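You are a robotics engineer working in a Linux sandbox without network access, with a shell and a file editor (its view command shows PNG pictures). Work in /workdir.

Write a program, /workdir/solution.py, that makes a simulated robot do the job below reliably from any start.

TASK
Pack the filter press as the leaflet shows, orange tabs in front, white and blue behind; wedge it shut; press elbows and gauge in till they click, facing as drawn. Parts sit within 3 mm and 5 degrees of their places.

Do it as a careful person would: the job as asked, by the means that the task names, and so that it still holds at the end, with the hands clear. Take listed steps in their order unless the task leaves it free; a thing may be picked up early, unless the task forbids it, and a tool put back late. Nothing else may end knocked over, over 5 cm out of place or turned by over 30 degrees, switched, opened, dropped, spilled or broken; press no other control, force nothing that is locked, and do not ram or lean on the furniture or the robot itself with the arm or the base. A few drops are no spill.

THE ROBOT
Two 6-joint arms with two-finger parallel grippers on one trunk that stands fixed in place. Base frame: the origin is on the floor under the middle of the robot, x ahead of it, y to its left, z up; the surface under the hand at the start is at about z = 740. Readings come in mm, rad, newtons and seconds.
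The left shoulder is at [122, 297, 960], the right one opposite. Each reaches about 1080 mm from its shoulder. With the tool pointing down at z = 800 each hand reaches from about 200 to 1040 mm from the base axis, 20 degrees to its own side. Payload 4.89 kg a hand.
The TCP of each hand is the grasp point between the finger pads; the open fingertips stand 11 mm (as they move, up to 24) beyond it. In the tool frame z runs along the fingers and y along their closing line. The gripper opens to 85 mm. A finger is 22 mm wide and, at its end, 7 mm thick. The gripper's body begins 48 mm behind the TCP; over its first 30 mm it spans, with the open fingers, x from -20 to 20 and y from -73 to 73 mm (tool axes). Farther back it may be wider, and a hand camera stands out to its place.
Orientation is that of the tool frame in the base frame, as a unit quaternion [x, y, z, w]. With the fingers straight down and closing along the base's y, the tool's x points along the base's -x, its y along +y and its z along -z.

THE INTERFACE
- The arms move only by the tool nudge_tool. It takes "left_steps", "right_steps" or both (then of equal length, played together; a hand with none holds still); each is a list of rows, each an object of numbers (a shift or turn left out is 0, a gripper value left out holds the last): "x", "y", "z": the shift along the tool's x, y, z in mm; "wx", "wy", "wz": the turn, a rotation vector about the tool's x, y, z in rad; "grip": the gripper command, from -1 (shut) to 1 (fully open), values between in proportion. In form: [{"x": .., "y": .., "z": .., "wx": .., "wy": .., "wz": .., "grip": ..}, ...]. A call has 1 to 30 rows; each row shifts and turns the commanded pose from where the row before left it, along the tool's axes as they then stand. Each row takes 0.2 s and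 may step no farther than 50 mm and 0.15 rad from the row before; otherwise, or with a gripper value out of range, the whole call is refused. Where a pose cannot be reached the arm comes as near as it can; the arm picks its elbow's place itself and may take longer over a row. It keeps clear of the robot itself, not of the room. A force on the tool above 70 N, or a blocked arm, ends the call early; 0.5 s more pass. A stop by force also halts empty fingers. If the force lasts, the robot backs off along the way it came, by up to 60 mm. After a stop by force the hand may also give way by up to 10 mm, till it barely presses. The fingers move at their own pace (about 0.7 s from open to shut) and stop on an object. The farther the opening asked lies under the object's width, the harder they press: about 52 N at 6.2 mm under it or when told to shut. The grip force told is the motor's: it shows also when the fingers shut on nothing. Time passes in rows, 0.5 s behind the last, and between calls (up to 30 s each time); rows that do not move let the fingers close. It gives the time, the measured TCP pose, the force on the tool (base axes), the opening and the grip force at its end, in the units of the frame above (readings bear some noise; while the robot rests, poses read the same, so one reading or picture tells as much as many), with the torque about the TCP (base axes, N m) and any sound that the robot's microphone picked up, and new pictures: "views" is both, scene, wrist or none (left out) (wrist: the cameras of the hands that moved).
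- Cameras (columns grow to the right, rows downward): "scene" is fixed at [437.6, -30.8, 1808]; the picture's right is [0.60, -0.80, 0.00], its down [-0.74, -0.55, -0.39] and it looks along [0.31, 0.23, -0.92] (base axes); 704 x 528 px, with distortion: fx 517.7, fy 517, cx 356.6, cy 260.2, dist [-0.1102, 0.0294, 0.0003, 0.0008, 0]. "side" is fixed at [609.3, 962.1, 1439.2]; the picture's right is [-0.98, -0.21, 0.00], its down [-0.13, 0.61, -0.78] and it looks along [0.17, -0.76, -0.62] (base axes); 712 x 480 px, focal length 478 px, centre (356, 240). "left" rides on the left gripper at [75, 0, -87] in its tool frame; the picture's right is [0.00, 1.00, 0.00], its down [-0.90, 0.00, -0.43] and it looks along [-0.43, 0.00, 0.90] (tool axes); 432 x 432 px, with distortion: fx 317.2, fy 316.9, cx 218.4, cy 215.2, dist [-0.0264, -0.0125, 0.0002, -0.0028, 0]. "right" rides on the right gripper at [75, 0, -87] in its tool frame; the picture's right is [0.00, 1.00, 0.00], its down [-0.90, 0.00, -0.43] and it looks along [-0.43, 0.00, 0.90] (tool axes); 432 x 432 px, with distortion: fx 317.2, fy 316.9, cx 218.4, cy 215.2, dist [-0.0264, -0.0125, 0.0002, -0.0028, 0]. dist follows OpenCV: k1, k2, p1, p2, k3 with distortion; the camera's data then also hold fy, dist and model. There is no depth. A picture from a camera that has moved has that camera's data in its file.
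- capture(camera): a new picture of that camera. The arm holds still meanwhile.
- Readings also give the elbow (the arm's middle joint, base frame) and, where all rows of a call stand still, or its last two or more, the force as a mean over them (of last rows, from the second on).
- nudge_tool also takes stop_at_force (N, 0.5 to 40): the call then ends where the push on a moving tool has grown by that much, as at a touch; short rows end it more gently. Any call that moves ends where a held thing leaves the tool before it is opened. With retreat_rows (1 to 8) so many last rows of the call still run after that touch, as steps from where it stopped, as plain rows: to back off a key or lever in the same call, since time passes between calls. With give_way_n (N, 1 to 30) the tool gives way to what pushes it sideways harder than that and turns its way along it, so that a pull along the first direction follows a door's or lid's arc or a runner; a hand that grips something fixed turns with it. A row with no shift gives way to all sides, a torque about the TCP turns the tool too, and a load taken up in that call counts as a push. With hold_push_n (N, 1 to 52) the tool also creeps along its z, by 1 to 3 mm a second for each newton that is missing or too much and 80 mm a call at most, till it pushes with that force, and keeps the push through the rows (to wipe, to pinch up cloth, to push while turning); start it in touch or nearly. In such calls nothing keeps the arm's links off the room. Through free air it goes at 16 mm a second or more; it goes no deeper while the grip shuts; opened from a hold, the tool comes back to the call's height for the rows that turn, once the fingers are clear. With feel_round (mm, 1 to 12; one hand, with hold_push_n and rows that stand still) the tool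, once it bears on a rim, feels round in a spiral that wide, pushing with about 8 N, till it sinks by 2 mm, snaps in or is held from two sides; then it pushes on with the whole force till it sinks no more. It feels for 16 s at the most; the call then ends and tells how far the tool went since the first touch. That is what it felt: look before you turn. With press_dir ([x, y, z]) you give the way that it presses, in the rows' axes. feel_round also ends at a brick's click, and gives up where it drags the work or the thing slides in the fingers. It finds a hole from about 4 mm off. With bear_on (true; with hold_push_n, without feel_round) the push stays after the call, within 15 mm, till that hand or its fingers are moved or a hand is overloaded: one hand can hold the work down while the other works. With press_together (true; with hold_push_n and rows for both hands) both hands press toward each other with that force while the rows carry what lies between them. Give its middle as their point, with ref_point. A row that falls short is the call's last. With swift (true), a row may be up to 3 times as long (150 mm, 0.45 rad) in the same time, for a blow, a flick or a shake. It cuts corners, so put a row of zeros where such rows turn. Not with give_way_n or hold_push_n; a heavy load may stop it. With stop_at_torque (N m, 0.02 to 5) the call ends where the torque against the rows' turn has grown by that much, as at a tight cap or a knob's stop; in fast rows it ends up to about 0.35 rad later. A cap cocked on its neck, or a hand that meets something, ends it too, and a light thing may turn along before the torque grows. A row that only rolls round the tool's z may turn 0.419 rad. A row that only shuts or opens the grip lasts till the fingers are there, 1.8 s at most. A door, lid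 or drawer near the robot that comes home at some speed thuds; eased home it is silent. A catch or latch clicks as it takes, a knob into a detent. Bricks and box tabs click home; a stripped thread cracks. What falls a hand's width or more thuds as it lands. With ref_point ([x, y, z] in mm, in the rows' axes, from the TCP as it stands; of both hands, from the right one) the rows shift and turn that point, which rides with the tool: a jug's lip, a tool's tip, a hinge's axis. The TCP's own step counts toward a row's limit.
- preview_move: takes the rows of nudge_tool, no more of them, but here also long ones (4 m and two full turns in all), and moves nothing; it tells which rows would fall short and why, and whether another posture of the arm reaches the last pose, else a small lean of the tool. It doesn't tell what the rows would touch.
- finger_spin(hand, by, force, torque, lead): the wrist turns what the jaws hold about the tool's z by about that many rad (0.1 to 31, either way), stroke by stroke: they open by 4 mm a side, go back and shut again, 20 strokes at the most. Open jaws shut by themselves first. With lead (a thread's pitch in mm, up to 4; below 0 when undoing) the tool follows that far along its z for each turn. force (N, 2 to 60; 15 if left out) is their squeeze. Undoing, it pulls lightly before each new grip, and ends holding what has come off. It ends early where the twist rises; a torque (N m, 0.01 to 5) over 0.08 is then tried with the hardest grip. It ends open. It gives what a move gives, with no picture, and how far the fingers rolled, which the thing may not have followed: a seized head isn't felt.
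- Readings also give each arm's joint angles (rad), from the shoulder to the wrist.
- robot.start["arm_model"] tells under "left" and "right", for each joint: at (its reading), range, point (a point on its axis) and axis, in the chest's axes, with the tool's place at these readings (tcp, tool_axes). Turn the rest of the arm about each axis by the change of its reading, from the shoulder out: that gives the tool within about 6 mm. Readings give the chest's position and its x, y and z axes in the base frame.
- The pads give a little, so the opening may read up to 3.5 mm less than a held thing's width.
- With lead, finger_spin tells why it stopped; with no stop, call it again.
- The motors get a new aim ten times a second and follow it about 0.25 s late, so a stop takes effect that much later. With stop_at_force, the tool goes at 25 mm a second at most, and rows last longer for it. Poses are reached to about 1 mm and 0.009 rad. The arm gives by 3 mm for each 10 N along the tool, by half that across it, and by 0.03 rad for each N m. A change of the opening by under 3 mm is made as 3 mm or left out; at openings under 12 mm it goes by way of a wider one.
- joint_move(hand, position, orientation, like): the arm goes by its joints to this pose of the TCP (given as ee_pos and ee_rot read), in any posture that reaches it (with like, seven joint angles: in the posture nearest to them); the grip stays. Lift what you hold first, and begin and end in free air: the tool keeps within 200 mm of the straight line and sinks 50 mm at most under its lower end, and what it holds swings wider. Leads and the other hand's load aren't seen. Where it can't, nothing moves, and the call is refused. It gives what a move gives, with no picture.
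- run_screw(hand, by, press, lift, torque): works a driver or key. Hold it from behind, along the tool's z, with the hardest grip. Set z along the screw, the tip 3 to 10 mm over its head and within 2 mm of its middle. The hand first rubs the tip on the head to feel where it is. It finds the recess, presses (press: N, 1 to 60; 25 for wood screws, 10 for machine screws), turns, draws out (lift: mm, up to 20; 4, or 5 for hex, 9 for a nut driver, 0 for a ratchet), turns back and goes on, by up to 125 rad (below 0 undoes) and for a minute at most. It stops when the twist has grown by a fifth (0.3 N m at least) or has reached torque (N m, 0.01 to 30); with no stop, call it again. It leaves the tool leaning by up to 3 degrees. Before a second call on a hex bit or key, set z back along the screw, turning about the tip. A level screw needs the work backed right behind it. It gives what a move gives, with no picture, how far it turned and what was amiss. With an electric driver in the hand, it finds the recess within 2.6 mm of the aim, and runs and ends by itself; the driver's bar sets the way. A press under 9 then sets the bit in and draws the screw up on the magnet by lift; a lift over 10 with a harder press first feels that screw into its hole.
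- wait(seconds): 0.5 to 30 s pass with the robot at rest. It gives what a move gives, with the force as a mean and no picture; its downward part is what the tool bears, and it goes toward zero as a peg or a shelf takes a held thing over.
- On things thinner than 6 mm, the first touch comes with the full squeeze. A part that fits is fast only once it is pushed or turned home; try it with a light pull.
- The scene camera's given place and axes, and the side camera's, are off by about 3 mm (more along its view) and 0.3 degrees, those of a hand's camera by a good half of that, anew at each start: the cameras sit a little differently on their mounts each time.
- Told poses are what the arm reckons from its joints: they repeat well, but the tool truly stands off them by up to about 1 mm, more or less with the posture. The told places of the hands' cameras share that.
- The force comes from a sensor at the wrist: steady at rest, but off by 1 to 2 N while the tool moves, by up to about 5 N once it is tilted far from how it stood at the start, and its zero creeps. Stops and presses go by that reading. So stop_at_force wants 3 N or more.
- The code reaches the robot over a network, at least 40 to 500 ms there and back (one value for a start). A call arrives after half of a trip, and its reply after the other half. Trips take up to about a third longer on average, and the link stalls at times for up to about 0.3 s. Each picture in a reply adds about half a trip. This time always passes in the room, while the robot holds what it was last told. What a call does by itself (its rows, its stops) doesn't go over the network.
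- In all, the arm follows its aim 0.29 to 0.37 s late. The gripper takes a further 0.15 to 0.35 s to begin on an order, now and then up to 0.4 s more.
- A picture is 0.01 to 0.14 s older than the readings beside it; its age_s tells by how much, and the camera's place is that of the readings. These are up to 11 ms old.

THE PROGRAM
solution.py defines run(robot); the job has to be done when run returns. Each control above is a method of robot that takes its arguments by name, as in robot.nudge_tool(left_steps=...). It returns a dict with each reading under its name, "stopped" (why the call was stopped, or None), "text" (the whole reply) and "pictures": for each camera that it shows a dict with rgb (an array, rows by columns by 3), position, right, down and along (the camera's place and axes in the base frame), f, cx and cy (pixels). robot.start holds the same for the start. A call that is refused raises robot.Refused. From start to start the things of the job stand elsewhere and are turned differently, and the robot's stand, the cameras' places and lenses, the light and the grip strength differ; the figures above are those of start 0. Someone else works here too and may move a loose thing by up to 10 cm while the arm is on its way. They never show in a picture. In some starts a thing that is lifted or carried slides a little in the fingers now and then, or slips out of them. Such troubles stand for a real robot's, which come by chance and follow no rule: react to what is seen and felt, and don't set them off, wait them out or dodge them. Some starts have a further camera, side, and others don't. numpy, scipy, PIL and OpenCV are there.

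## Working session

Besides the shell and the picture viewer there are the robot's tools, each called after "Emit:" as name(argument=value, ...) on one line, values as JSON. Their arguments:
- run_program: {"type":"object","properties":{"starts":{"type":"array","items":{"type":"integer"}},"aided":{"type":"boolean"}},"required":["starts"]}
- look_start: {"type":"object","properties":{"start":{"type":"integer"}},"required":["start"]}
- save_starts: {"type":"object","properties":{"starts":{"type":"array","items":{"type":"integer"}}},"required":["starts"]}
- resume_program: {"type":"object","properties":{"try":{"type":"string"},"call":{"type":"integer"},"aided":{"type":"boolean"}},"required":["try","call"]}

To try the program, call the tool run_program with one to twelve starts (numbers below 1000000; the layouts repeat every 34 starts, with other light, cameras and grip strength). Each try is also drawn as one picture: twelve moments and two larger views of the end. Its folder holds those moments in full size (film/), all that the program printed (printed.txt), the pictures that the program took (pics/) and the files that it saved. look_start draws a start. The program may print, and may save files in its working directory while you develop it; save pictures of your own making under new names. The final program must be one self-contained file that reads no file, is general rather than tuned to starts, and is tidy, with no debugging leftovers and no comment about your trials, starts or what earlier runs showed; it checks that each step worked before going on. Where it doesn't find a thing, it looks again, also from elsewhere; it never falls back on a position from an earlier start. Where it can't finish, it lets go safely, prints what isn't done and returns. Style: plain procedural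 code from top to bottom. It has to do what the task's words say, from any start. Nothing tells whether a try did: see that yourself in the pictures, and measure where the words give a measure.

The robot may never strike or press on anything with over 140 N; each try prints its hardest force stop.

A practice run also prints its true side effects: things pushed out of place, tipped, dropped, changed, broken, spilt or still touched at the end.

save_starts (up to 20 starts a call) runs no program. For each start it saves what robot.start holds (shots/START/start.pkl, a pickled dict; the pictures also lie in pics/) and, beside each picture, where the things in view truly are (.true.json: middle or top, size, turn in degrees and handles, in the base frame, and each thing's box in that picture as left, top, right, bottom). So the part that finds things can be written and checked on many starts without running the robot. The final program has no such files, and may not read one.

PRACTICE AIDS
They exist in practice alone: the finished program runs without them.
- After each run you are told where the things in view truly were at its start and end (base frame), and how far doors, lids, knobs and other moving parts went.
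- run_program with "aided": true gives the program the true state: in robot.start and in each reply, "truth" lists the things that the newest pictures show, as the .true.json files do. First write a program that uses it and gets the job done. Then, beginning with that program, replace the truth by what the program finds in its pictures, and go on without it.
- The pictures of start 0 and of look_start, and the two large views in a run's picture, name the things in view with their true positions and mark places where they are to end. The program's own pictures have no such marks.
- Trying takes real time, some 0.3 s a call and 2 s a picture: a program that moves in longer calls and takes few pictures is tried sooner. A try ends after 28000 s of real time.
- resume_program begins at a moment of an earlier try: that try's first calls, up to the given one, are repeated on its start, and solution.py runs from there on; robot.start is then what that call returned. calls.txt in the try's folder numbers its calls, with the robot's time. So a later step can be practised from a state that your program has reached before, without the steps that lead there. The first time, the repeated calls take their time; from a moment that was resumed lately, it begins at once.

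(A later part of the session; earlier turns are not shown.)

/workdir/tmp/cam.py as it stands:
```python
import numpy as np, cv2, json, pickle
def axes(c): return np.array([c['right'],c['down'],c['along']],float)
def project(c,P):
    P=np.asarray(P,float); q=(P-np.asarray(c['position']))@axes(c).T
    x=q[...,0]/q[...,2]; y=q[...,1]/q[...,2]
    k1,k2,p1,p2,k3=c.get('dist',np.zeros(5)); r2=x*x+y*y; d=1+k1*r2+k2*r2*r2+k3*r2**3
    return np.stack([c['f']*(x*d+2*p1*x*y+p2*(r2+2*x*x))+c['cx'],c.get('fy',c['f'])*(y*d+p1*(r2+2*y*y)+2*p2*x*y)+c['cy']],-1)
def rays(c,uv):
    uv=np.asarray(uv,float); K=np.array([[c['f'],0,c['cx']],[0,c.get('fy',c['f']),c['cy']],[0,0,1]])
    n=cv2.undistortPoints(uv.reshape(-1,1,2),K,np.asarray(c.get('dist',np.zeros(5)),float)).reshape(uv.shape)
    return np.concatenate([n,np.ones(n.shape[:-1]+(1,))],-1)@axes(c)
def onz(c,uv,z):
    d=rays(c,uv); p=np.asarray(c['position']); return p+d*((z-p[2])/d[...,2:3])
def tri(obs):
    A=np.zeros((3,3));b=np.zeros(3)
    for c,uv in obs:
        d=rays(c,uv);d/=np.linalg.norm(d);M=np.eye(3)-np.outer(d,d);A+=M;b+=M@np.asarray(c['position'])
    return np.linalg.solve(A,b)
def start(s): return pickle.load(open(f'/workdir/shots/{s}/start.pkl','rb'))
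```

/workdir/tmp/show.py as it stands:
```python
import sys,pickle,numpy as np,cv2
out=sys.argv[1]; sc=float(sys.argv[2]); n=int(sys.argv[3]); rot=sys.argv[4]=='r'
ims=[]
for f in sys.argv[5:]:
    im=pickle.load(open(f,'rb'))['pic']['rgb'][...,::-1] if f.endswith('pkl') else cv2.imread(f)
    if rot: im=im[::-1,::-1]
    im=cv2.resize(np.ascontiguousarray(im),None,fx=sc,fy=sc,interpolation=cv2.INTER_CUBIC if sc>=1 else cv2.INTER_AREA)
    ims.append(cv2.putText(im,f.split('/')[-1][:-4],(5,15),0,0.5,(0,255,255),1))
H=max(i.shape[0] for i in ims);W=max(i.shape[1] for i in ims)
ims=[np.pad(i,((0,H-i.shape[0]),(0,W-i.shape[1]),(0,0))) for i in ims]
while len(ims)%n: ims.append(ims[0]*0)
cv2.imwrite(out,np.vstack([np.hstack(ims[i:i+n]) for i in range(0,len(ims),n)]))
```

View /workdir/shots/0/pics/000_scene.png

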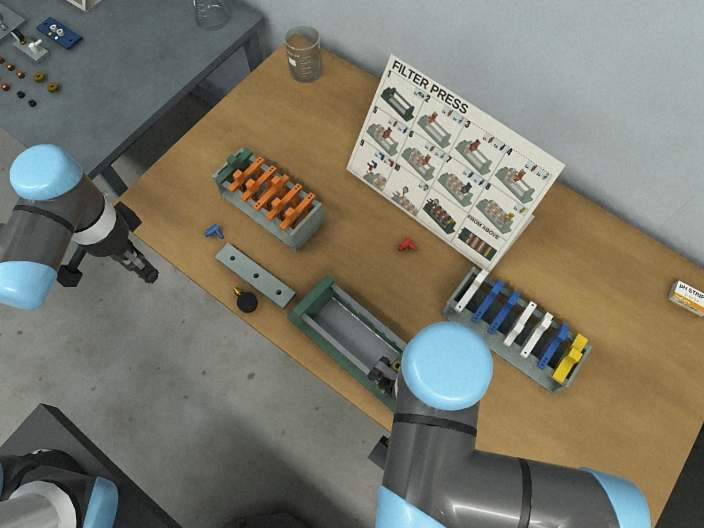

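```bash
cd /workdir; ls runs/007_start0 runs/006_start0 runs/005_start0 runs/004_start0 runs/003_start0; python3 tmp/show.py tmp/a.png 1 2 n runs/007_start0/park*.pkl; cat tmp/summ.py; python3 -c "
import pickle;s=pickle.load(open('shots/0/start.pkl','rb'));print(s['arm_model']);print(s['text'])"; python3 -c "import numpy,scipy,cv2,sys;print(numpy.__version__,scipy.__version__,cv2.__version__,sys.version)"; nproc; free -g
```

```text
runs/003_start0:
blue.pkl
calls.txt
film
film.png
gauge.pkl
leaf_00.pkl
leaf_01.pkl
leaf_02.pkl
leaf_03.pkl
leaf_10.pkl
leaf_11.pkl
leaf_12.pkl
leaf_13.pkl
leaf_20.pkl
leaf_21.pkl
leaf_22.pkl
leaf_23.pkl
leaf_all.pkl
pics
printed.txt
rackL.pkl
rackR.pkl
rackR2.pkl
solution.py
stand_a.pkl
stand_b.pkl
stand_c.pkl
stand_d.pkl

runs/004_start0:
calls.txt
e0.pkl
e1.pkl
e2.pkl
film
film.png
g0.pkl
g1.pkl
g2.pkl
o0.pkl
o1.pkl
o2.pkl
pics
printed.txt
r0.pkl
s0.pkl
s1.pkl
s10.pkl
s2.pkl
s3.pkl
s4.pkl
s5.pkl
s6.pkl
s7.pkl
s8.pkl
s9.pkl
solution.py
w0.pkl

runs/005_start0:
calls.txt
film
film.png
p0a.pkl
p0b.pkl
p0c.pkl
p0d.pkl
p11d.pkl
p12c.pkl
p12d.pkl
p1a.pkl
p1b.pkl
p1c.pkl
p1d.pkl
pics
printed.txt
solution.py

runs/006_start0:
blue0.pkl
blue1.pkl
blue2.pkl
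blue3.pkl
blue4.pkl
blue5.pkl
blue6.pkl
blue7.pkl
blue8.pkl
blue9.pkl
bluea.pkl
blueb.pkl
bluec.pkl
calls.txt
film
film.png
gauge0.pkl
gauge1.pkl
gauge2.pkl
gauge3.pkl
gauge4.pkl
gauge5.pkl
gauge6.pkl
gauge7.pkl
gauge8.pkl
gauge9.pkl
gaugea.pkl
gaugeb.pkl
gaugec.pkl
pics
printed.txt
solution.py

runs/007_start0:
calls.txt
film
film.png
k0.pkl
k1.pkl
k2.pkl
k3.pkl
k4.pkl
k5.pkl
k6.pkl
k7.pkl
park.pkl
park2.pkl
pics
printed.txt
solution.py
import json,pickle,numpy as np,os
for s in range(34):
    st=pickle.load(open(f'shots/{s}/start.pkl','rb'))
    th={}
    for c in ['scene','side','left','right']:
        f=f'shots/{s}/pics/000_{c}.true.json'
        if os.path.exists(f):
            for t in json.load(open(f))['things']:
                th[(t['name'],tuple(t['centre']))]=t
    print('==',s,list(st['pictures']),'L',st['left_ee_pos'],'R',st['right_ee_pos'],'chest',st['chest position'], 'cam',st['pictures']['scene']['position'],st['pictures']['scene']['f'],st['pictures']['left']['f'],st['pictures']['left']['rgb'].shape,st['pictures']['scene']['rgb'].shape)
    o=''
    for k,t in sorted(th.items(),key=lambda kv:(kv[0][0].split()[-1] in('plate','frame','follower','wedge'),kv[0][1][1])):
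        n=t['name']
        sh={'filter press stand':'STAND','white filter plate':'W','orange cake frame':'O','blue wash plate':'B','press follower':'F','closing wedge':'Y'}.get(n,n)
        o+=f" {sh}({t['centre'][0]:.0f},{t['centre'][1]:.0f},{t['centre'][2]:.0f};{t['yaw']:.0f}"+(f",t{t['tilt']}" if t['tilt'] else '')+(f",{t['size']}" if sh=='STAND' or len(sh)>5 else '')+")"
    print(o)
{'left': {'at': [-0.46932, -0.16214, 0.00017, 2.05949, 1.8977, 1.57045, -0.46949], 'range': [[-2.96706, 2.96706], [-1.65806, 1.95477], [0.0, 0.0], [0.03491, 2.86234], [-1.15192, 4.76475], [-2.96706, 2.96706], [-3.05433, 3.05433]], 'point': [[60.0, 420.0, 0.0], [122.4, 296.9, 0.0], [122.4, 296.9, 0.0], [2.0, 382.7, 419.4], [333.1, 550.7, 293.7], [390.6, 437.4, 293.7], [479.8, 482.6, 193.7]], 'axis': [[0.0, 0.0, -1.0], [-0.4523, 0.8919, 0.0], [0.0, 0.0, 0.0], [-0.4523, 0.8919, 0.0], [0.4523, -0.8919, 0.0], [0.8919, 0.4523, 0.0003], [-0.0004, 0.0001, 1.0]], 'slides': [False, False, False, False, False, False, False], 'tcp': [479.9, 482.6, 51.7], 'tool_axes': [[-1.0, 0.0002, -0.0004], [0.0002, 1.0, -0.0001], [0.0004, -0.0001, -1.0]]}, 'right': {'at': [0.44314, 0.30159, 0.0, 1.37323, 1.67552, 1.56957, 0.44384], 'range': [[-2.96706, 2.96706], [-1.65806, 1.95477], [0.0, 0.0], [0.03491, 2.86234], [-1.15192, 4.76475], [-2.96706, 2.96706], [-3.05433, 3.05433]], 'point': [[60.0, -420.0, 0.0], [0.8, -295.3, 0.0], [0.8, -295.3, 0.0], [171.0, -359.6, 405.8], [523.3, -192.4, 365.1], [468.8, -77.7, 365.1], [559.2, -34.7, 265.2]], 'axis': [[0.0, 0.0, 1.0], [-0.4287, 0.9034, 0.0], [0.0, 0.0, 0.0], [-0.4287, 0.9034, 0.0], [0.4287, -0.9034, 0.0], [-0.9034, -0.4287, -0.0008], [0.0002, 0.0014, -1.0]], 'slides': [False, False, False, False, False, False, False], 'tcp': [559.2, -34.5, 123.2], 'tool_axes': [[-1.0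, 0.0008, -0.0002], [0.0008, 1.0, 0.0014], [0.0002, 0.0014, -1.0]]}}
t: 0.0
left_ee_pos: [480.0, 482.5, 1011.8]
left_ee_rot: [0.0, 1.0, 0.0, 0.0]
left_ft_force: [0.1, 0.1, 0.2]
left_torque: [-0.01, 0.0, 0.0]
left_width: 85.2
left_grasp_force: 0.0
left_joint angles: [-0.469, -0.162, 0.0, 2.059, 1.897, 1.571, -0.469]
left_elbow: [1.9, 382.8, 1379.3]
right_ee_pos: [559.3, -34.5, 1083.2]
right_ee_rot: [0.001, 1.0, 0.001, 0.0]
right_ft_force: [-0.1, 0.2, -0.1]
right_torque: [-0.03, -0.01, 0.0]
right_width: 85.2
right_grasp_force: 0.1
right_joint angles: [0.443, 0.302, 0.0, 1.374, 1.676, 1.569, 0.443]
right_elbow: [170.9, -359.8, 1365.9]
chest position: [0.0, 0.0, 960.2]
chest axes: [[1.0, -0.0002, 0.0], [0.0002, 1.0, 0.0], [0.0, 0.0, 1.0]]
2.3.5 1.16.1 4.12.0 3.13.15 (main, Aug  5 2026, 12:25:43) [GCC 15.3.0]
2
               total        used        free      shared  buff/cache   available
Mem:               3           0           3           0           0           3
Swap:              0           0           0
```

View /workdir/tmp/a.png

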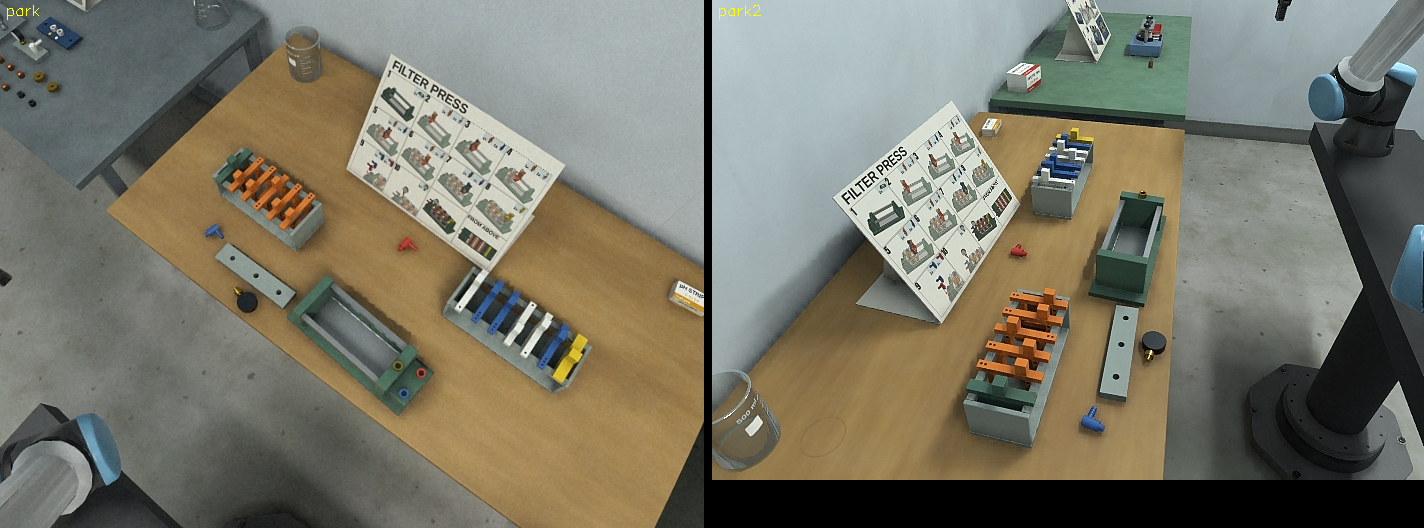

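```bash
cd /workdir; python3 tmp/show.py tmp/a.png 1.1 3 r runs/005_start0/p0a.pkl runs/005_start0/p0c.pkl runs/005_start0/p12c.pkl runs/006_start0/blue0.pkl runs/006_start0/blue2.pkl runs/006_start0/bluea.pkl; grep -n "right t" runs/006_start0/printed.txt | sed -n 5,18p | cut -c1-150; grep -n heard runs/006_start0/printed.txt | cut -c1-200; df -h /workdir | tail -1; python3 - <<'E'
import pickle,glob,numpy as np
d=[]
for f in sorted(glob.glob('runs/00[456]_start0/*.pkl')):
    x=pickle.load(open(f,'rb'))
    d.append(max(np.linalg.norm(np.array(x['r'][h+'_ee_pos'])-x['last'][h+'_ee_pos']) for h in('left','right')))
print(np.round(d,1))
E
```

```text
23:right t 45.5 err [-0.1 -0.7 -0.2] [-0.01 -0.16 -0.11] F [-0.1, -0.2, -0.1] w 16.8 None [0.449, 0.482, 0.0, 1.34, 1.824, 1.574, -1.033]
24:right t 47.6 err [-0.4  0.2  0.1] [-0.08 -0.08 -0.11] F [-0.1, -0.1, -0.3] w 16.8 None [0.45, 0.602, 0.0, 1.504, 2.107, 1.573, -1.031]
25:right t 50.3 err [0.1 0.7 0.7] [ 0.33  0.15 -0.11] F [0.0, 0.3, 1.1] w 16.8 None [0.447, 0.614, 0.0, 1.511, 2.124, 1.564, -1.035]
27:right t 51.8 err [ 0.6 -0.4  2.5] [-0.08 -0.08  0.38] F [-1.7, -0.7, 6.6] w 16.8 None [0.449, 0.616, 0.0, 1.513, 2.128, 1.573, -1.044]
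29:right t 53.5 err [ 0.5 -0.4  5.4] [-0.17 -0.15 -0.11] F [-2.2, -3.7, 17.5] w 16.8 None [0.449, 0.616, 0.0, 1.513, 2.131, 1.576, -1.033]
31:right t 55.5 err [ 0.4 -0.1  7.1] [-0.09 -0.24 -0.11] F [-2.4, -6.3, 31.4] w 16.8 None [0.45, 0.616, 0.0, 1.515, 2.135, 1.576, -1.031]
33:right t 57.8 err [ 0.4 -0.4 -4.9] [-0.01 -0.16 -0.19] F [2.6, -0.7, 0.8] w 16.3 stopped in row 7 (right hand): the force on the tool changed by as 
35:right t 59.1 err [ 0.6 -0.4 -2. ] [-0.07  0.25 -0.11] F [4.5, -2.6, 0.0] w 16.3 None [0.447, 0.635, 0.0, 1.52, 2.15, 1.569, -1.035]
37:right t 60.2 err [ 0.6 -0.4  0.9] [-0.15  0.33 -0.11] F [8.4, -2.3, 0.0] w 16.3 None [0.447, 0.635, 0.0, 1.52, 2.149, 1.571, -1.035]
39:right t 61.8 err [ 0.5 -0.5  3.9] [0.01 0.16 0.06] F [8.4, -5.4, 5.3] w 16.3 None [0.447, 0.634, 0.0, 1.525, 2.157, 1.571, -1.038]
41:right t 63.7 err [ 0.4 -0.5  6.9] [ 0.08 -0.08  0.22] F [5.2, -7.4, 20.2] w 16.3 None [0.447, 0.634, 0.0, 1.527, 2.162, 1.571, -1.038]
44:right t 68.2 err [-3.2  2.6 -9.2] [0.49 0.14 0.54] F [0.1, 0.4, -0.6] w 34.0 None [0.452, 0.564, 0.0, 1.48, 2.046, 1.562, -1.04]
45:right t 70.0 err [-0.8 -0.2 -0.2] [-0.01 -0.16  0.06] F [0.3, 0.9, -0.1] w 34.0 None [0.449, 0.482, 0.0, 1.34, 1.824, 1.571, -1.035]
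46:right t 73.3 err [-1.1  1.1  1. ] [-0.11  0.23 -0.46] F [-0.3, 0.0, -0.3] w 84.8 None [-0.145, -0.134, 0.0, 1.932, 1.794, 1.574, -0.138]
34:['t: 57.8', "right joints allow a turn about the tool's z of: [4.014, -1.92]", 'heard: snap', "stopped in row 7 (right hand): the force on the tool changed by as much as was asked; the commanded po
/dev/vda        252G  1.7G   80G   3% /Traceback (most recent call last):
  File "<stdin>", line 5, in <module>
  File "<stdin>", line 5, in <genexpr>
KeyError: 'left_ee_pos'
```

View /workdir/tmp/a.png

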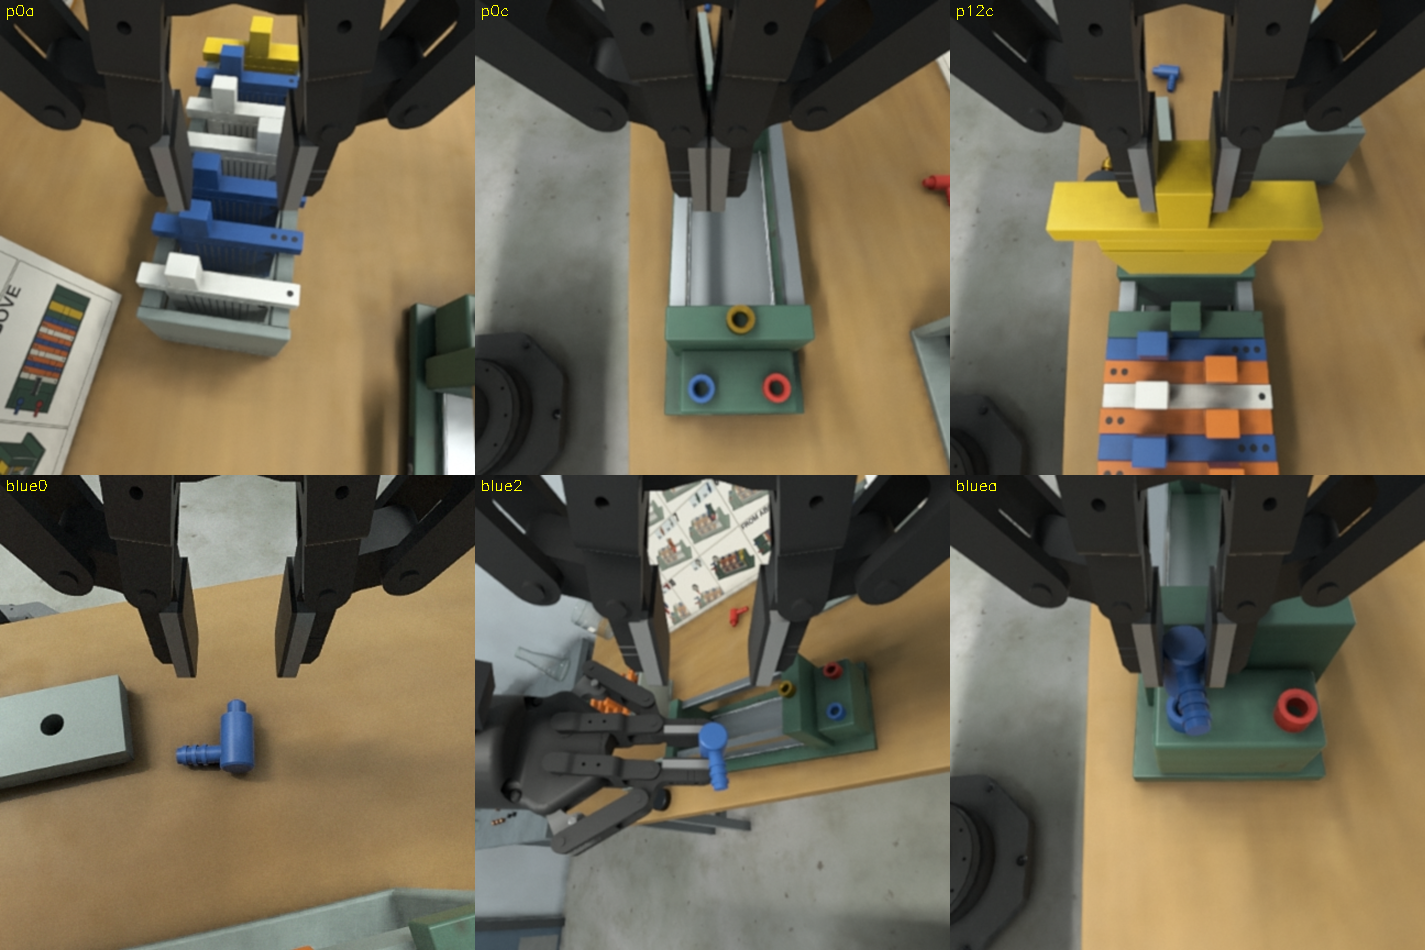

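```bash
cd /workdir; python3 - <<'E'
import sys;sys.path.insert(0,'tmp')
from cam import *
ims=[]
for s,h in((0,'right'),(1,'left'),(2,'right'),(5,'left')):
    c=start(s)['pictures'][h];print(c['rgb'].shape,c['f'],c['cx'],c['cy'])
    im=c['rgb'][...,::-1]
    a=np.hstack([im[235:400,30:150],im[235:400,285:405]])
    ims.append(cv2.resize((255*(a/255.)**.7).astype(np.uint8),None,fx=3,fy=3,interpolation=cv2.INTER_CUBIC))
cv2.imwrite('tmp/a.png',np.vstack([np.hstack(ims[:2]),np.hstack(ims[2:])]))
for s in range(34):
    st=start(s);print(s,[ (st['pictures'][h]['rgb'].shape[0],round(st['pictures'][h]['f']),st[h+'_width']) for h in('left','right')],st['pictures']['scene']['rgb'].shape[:2],np.round(st['chest position']),np.round(st['pictures']['scene']['position']),np.round(st['pictures']['scene']['along'],2),'side' in st['pictures'])
E
```

```text
(432, 432, 3) 317.2 218.4 215.2
(432, 432, 3) 317.2 218.4 215.2
(432, 432, 3) 317.2 218.4 215.2
(432, 432, 3) 317.2 218.4 215.2
0 [(432, 317, 85.2), (432, 317, 85.2)] (528, 704) [  0.   0. 960.] [ 438.  -31. 1808.] [ 0.31  0.23 -0.92] True
1 [(432, 317, 85.2), (432, 317, 85.2)] (528, 704) [ -0.   0. 960.] [ 532. -252. 1870.] [ 0.14  0.18 -0.97] True
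2 [(432, 317, 85.1), (432, 317, 85.1)] (528, 704) [  0.  -0. 960.] [ 436.  -43. 1870.] [ 0.32  0.1  -0.94] True
3 [(432, 317, 85.3), (432, 317, 85.3)] (528, 704) [ -0.   0. 960.] [ 720.  169. 2266.] [-0.1  -0.14 -0.98] True
4 [(432, 317, 85.3), (432, 317, 85.3)] (528, 704) [ -0.  -0. 960.] [ 497.  246. 1820.] [ 0.16 -0.29 -0.94] True
5 [(432, 317, 85.2), (432, 317, 85.2)] (528, 704) [  0.  -0. 960.] [ 301.  176. 1851.] [ 0.23 -0.15 -0.96] True
6 [(432, 317, 85.3), (432, 317, 85.3)] (528, 704) [ -0.  -0. 960.] [ 334.  118. 1882.] [ 0.2  -0.08 -0.98] True
7 [(432, 317, 85.3), (432, 317, 85.3)] (528, 704) [ -0.  -0. 960.] [ 843.   17. 1877.] [-0.21  0.08 -0.97] True
8 [(432, 317, 85.1), (432, 317, 85.1)] (528, 704) [ -0.  -0. 960.] [ 446.  -34. 1872.] [ 0.27  0.06 -0.96] True
9 [(432, 317, 85.3), (432, 317, 85.3)] (528, 704) [  0.   0. 960.] [ 371.  212. 1862.] [ 0.28 -0.19 -0.94] True
10 [(432, 317, 85.2), (432, 317, 85.2)] (528, 704) [ -0.  -0. 960.] [ 612.  316. 1840.] [ 0.08 -0.31 -0.95] True
11 [(432, 317, 85.2), (432, 317, 85.2)] (528, 704) [  0.  -0. 960.] [ 481. -346. 1844.] [ 0.27  0.26 -0.93] True
12 [(432, 317, 85.0), (432, 317, 85.0)] (528, 704) [ -0.  -0. 960.] [ 259.  -73. 1854.] [ 0.28  0.12 -0.95] True
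13 [(432, 317, 85.3), (432, 317, 85.3)] (528, 704) [ -0.  -0. 960.] [ 727.  -85. 1870.] [-0.15  0.04 -0.99] True
14 [(432, 317, 85.1), (432, 317, 85.1)] (528, 704) [ -0.   0. 960.] [ 675. -125. 1866.] [ 0.1   0.02 -1.  ] True
15 [(432, 317, 85.1), (432, 317, 85.1)] (528, 704) [ -0.  -0. 960.] [ 535.   91. 1883.] [ 0.19 -0.06 -0.98] True
16 [(432, 317, 85.1), (432, 317, 85.1)] (528, 704) [ -0.   0. 960.] [ 701. -309. 1841.] [-0.1   0.29 -0.95] True
17 [(432, 317, 85.2), (432, 317, 85.2)] (528, 704) [ -0.   0. 960.] [ 638. -288. 1946.] [-0.12 -0.19 -0.97] True
18 [(432, 317, 85.1), (432, 317, 85.1)] (528, 704) [  0.  -0. 960.] [ 535.  -75. 1849.] [ 0.19  0.19 -0.96] True
19 [(432, 317, 85.2), (432, 317, 85.2)] (528, 704) [ -0.   0. 960.] [ 747.  -61. 1853.] [-0.12  0.13 -0.98] True
20 [(432, 317, 85.2), (432, 317, 85.2)] (528, 704) [  0.  -0. 960.] [ 504. -167. 1923.] [ 0.04  0.16 -0.99] True
21 [(432, 317, 85.1), (432, 317, 85.1)] (528, 704) [  0.  -0. 960.] [ 560. -236. 1845.] [ 0.2   0.22 -0.95] True
22 [(432, 317, 85.3), (432, 317, 85.3)] (528, 704) [ -0.   0. 960.] [ 447.  274. 1834.] [ 0.29 -0.12 -0.95] True
23 [(432, 317, 85.2), (432, 317, 85.2)] (528, 704) [  0.   0. 960.] [ 478.  213. 1877.] [ 0.26 -0.08 -0.96] True
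24 [(432, 317, 85.2), (432, 317, 85.2)] (528, 704) [  0.   0. 960.] [ 406.  230. 1895.] [ 0.16 -0.2  -0.97] True
25 [(432, 317, 85.1), (432, 317, 85.1)] (528, 704) [  0.   0. 960.] [ 427. -310. 1838.] [ 0.17  0.26 -0.95] True
26 [(432, 317, 85.3), (432, 317, 85.3)] (528, 704) [ -0.  -0. 960.] [ 448.  -80. 1868.] [ 0.22  0.05 -0.98] True
27 [(432, 317, 85.3), (432, 317, 85.3)] (528, 704) [ -0.   0. 960.] [ 538.  -49. 1860.] [ 0.26  0.16 -0.95] True
28 [(432, 317, 85.1), (432, 317, 85.1)] (528, 704) [ -0.  -0. 960.] [ 258. -311. 2134.] [ 0.31  0.24 -0.92] True
29 [(432, 317, 85.3), (432, 317, 85.3)] (528, 704) [ -0.  -0. 960.] [ 791. -101. 1834.] [-0.27  0.11 -0.96] True
30 [(432, 317, 85.3), (432, 317, 85.3)] (528, 704) [  0.  -0. 960.] [ 807.  -44. 1921.] [-0.11  0.1  -0.99] True
31 [(432, 317, 85.2), (432, 317, 85.2)] (528, 704) [ -0.   0. 960.] [ 923.   69. 1896.] [-0.23  0.04 -0.97] True
32 [(432, 317, 85.2), (432, 317, 85.2)] (528, 704) [ -0.  -0. 960.] [ 272. -212. 2192.] [ 0.27  0.15 -0.95] True
33 [(432, 317, 85.3), (432, 317, 85.3)] (528, 704) [  0.   0. 960.] [ 994.   30. 1892.] [-0.31  0.02 -0.95] True
```

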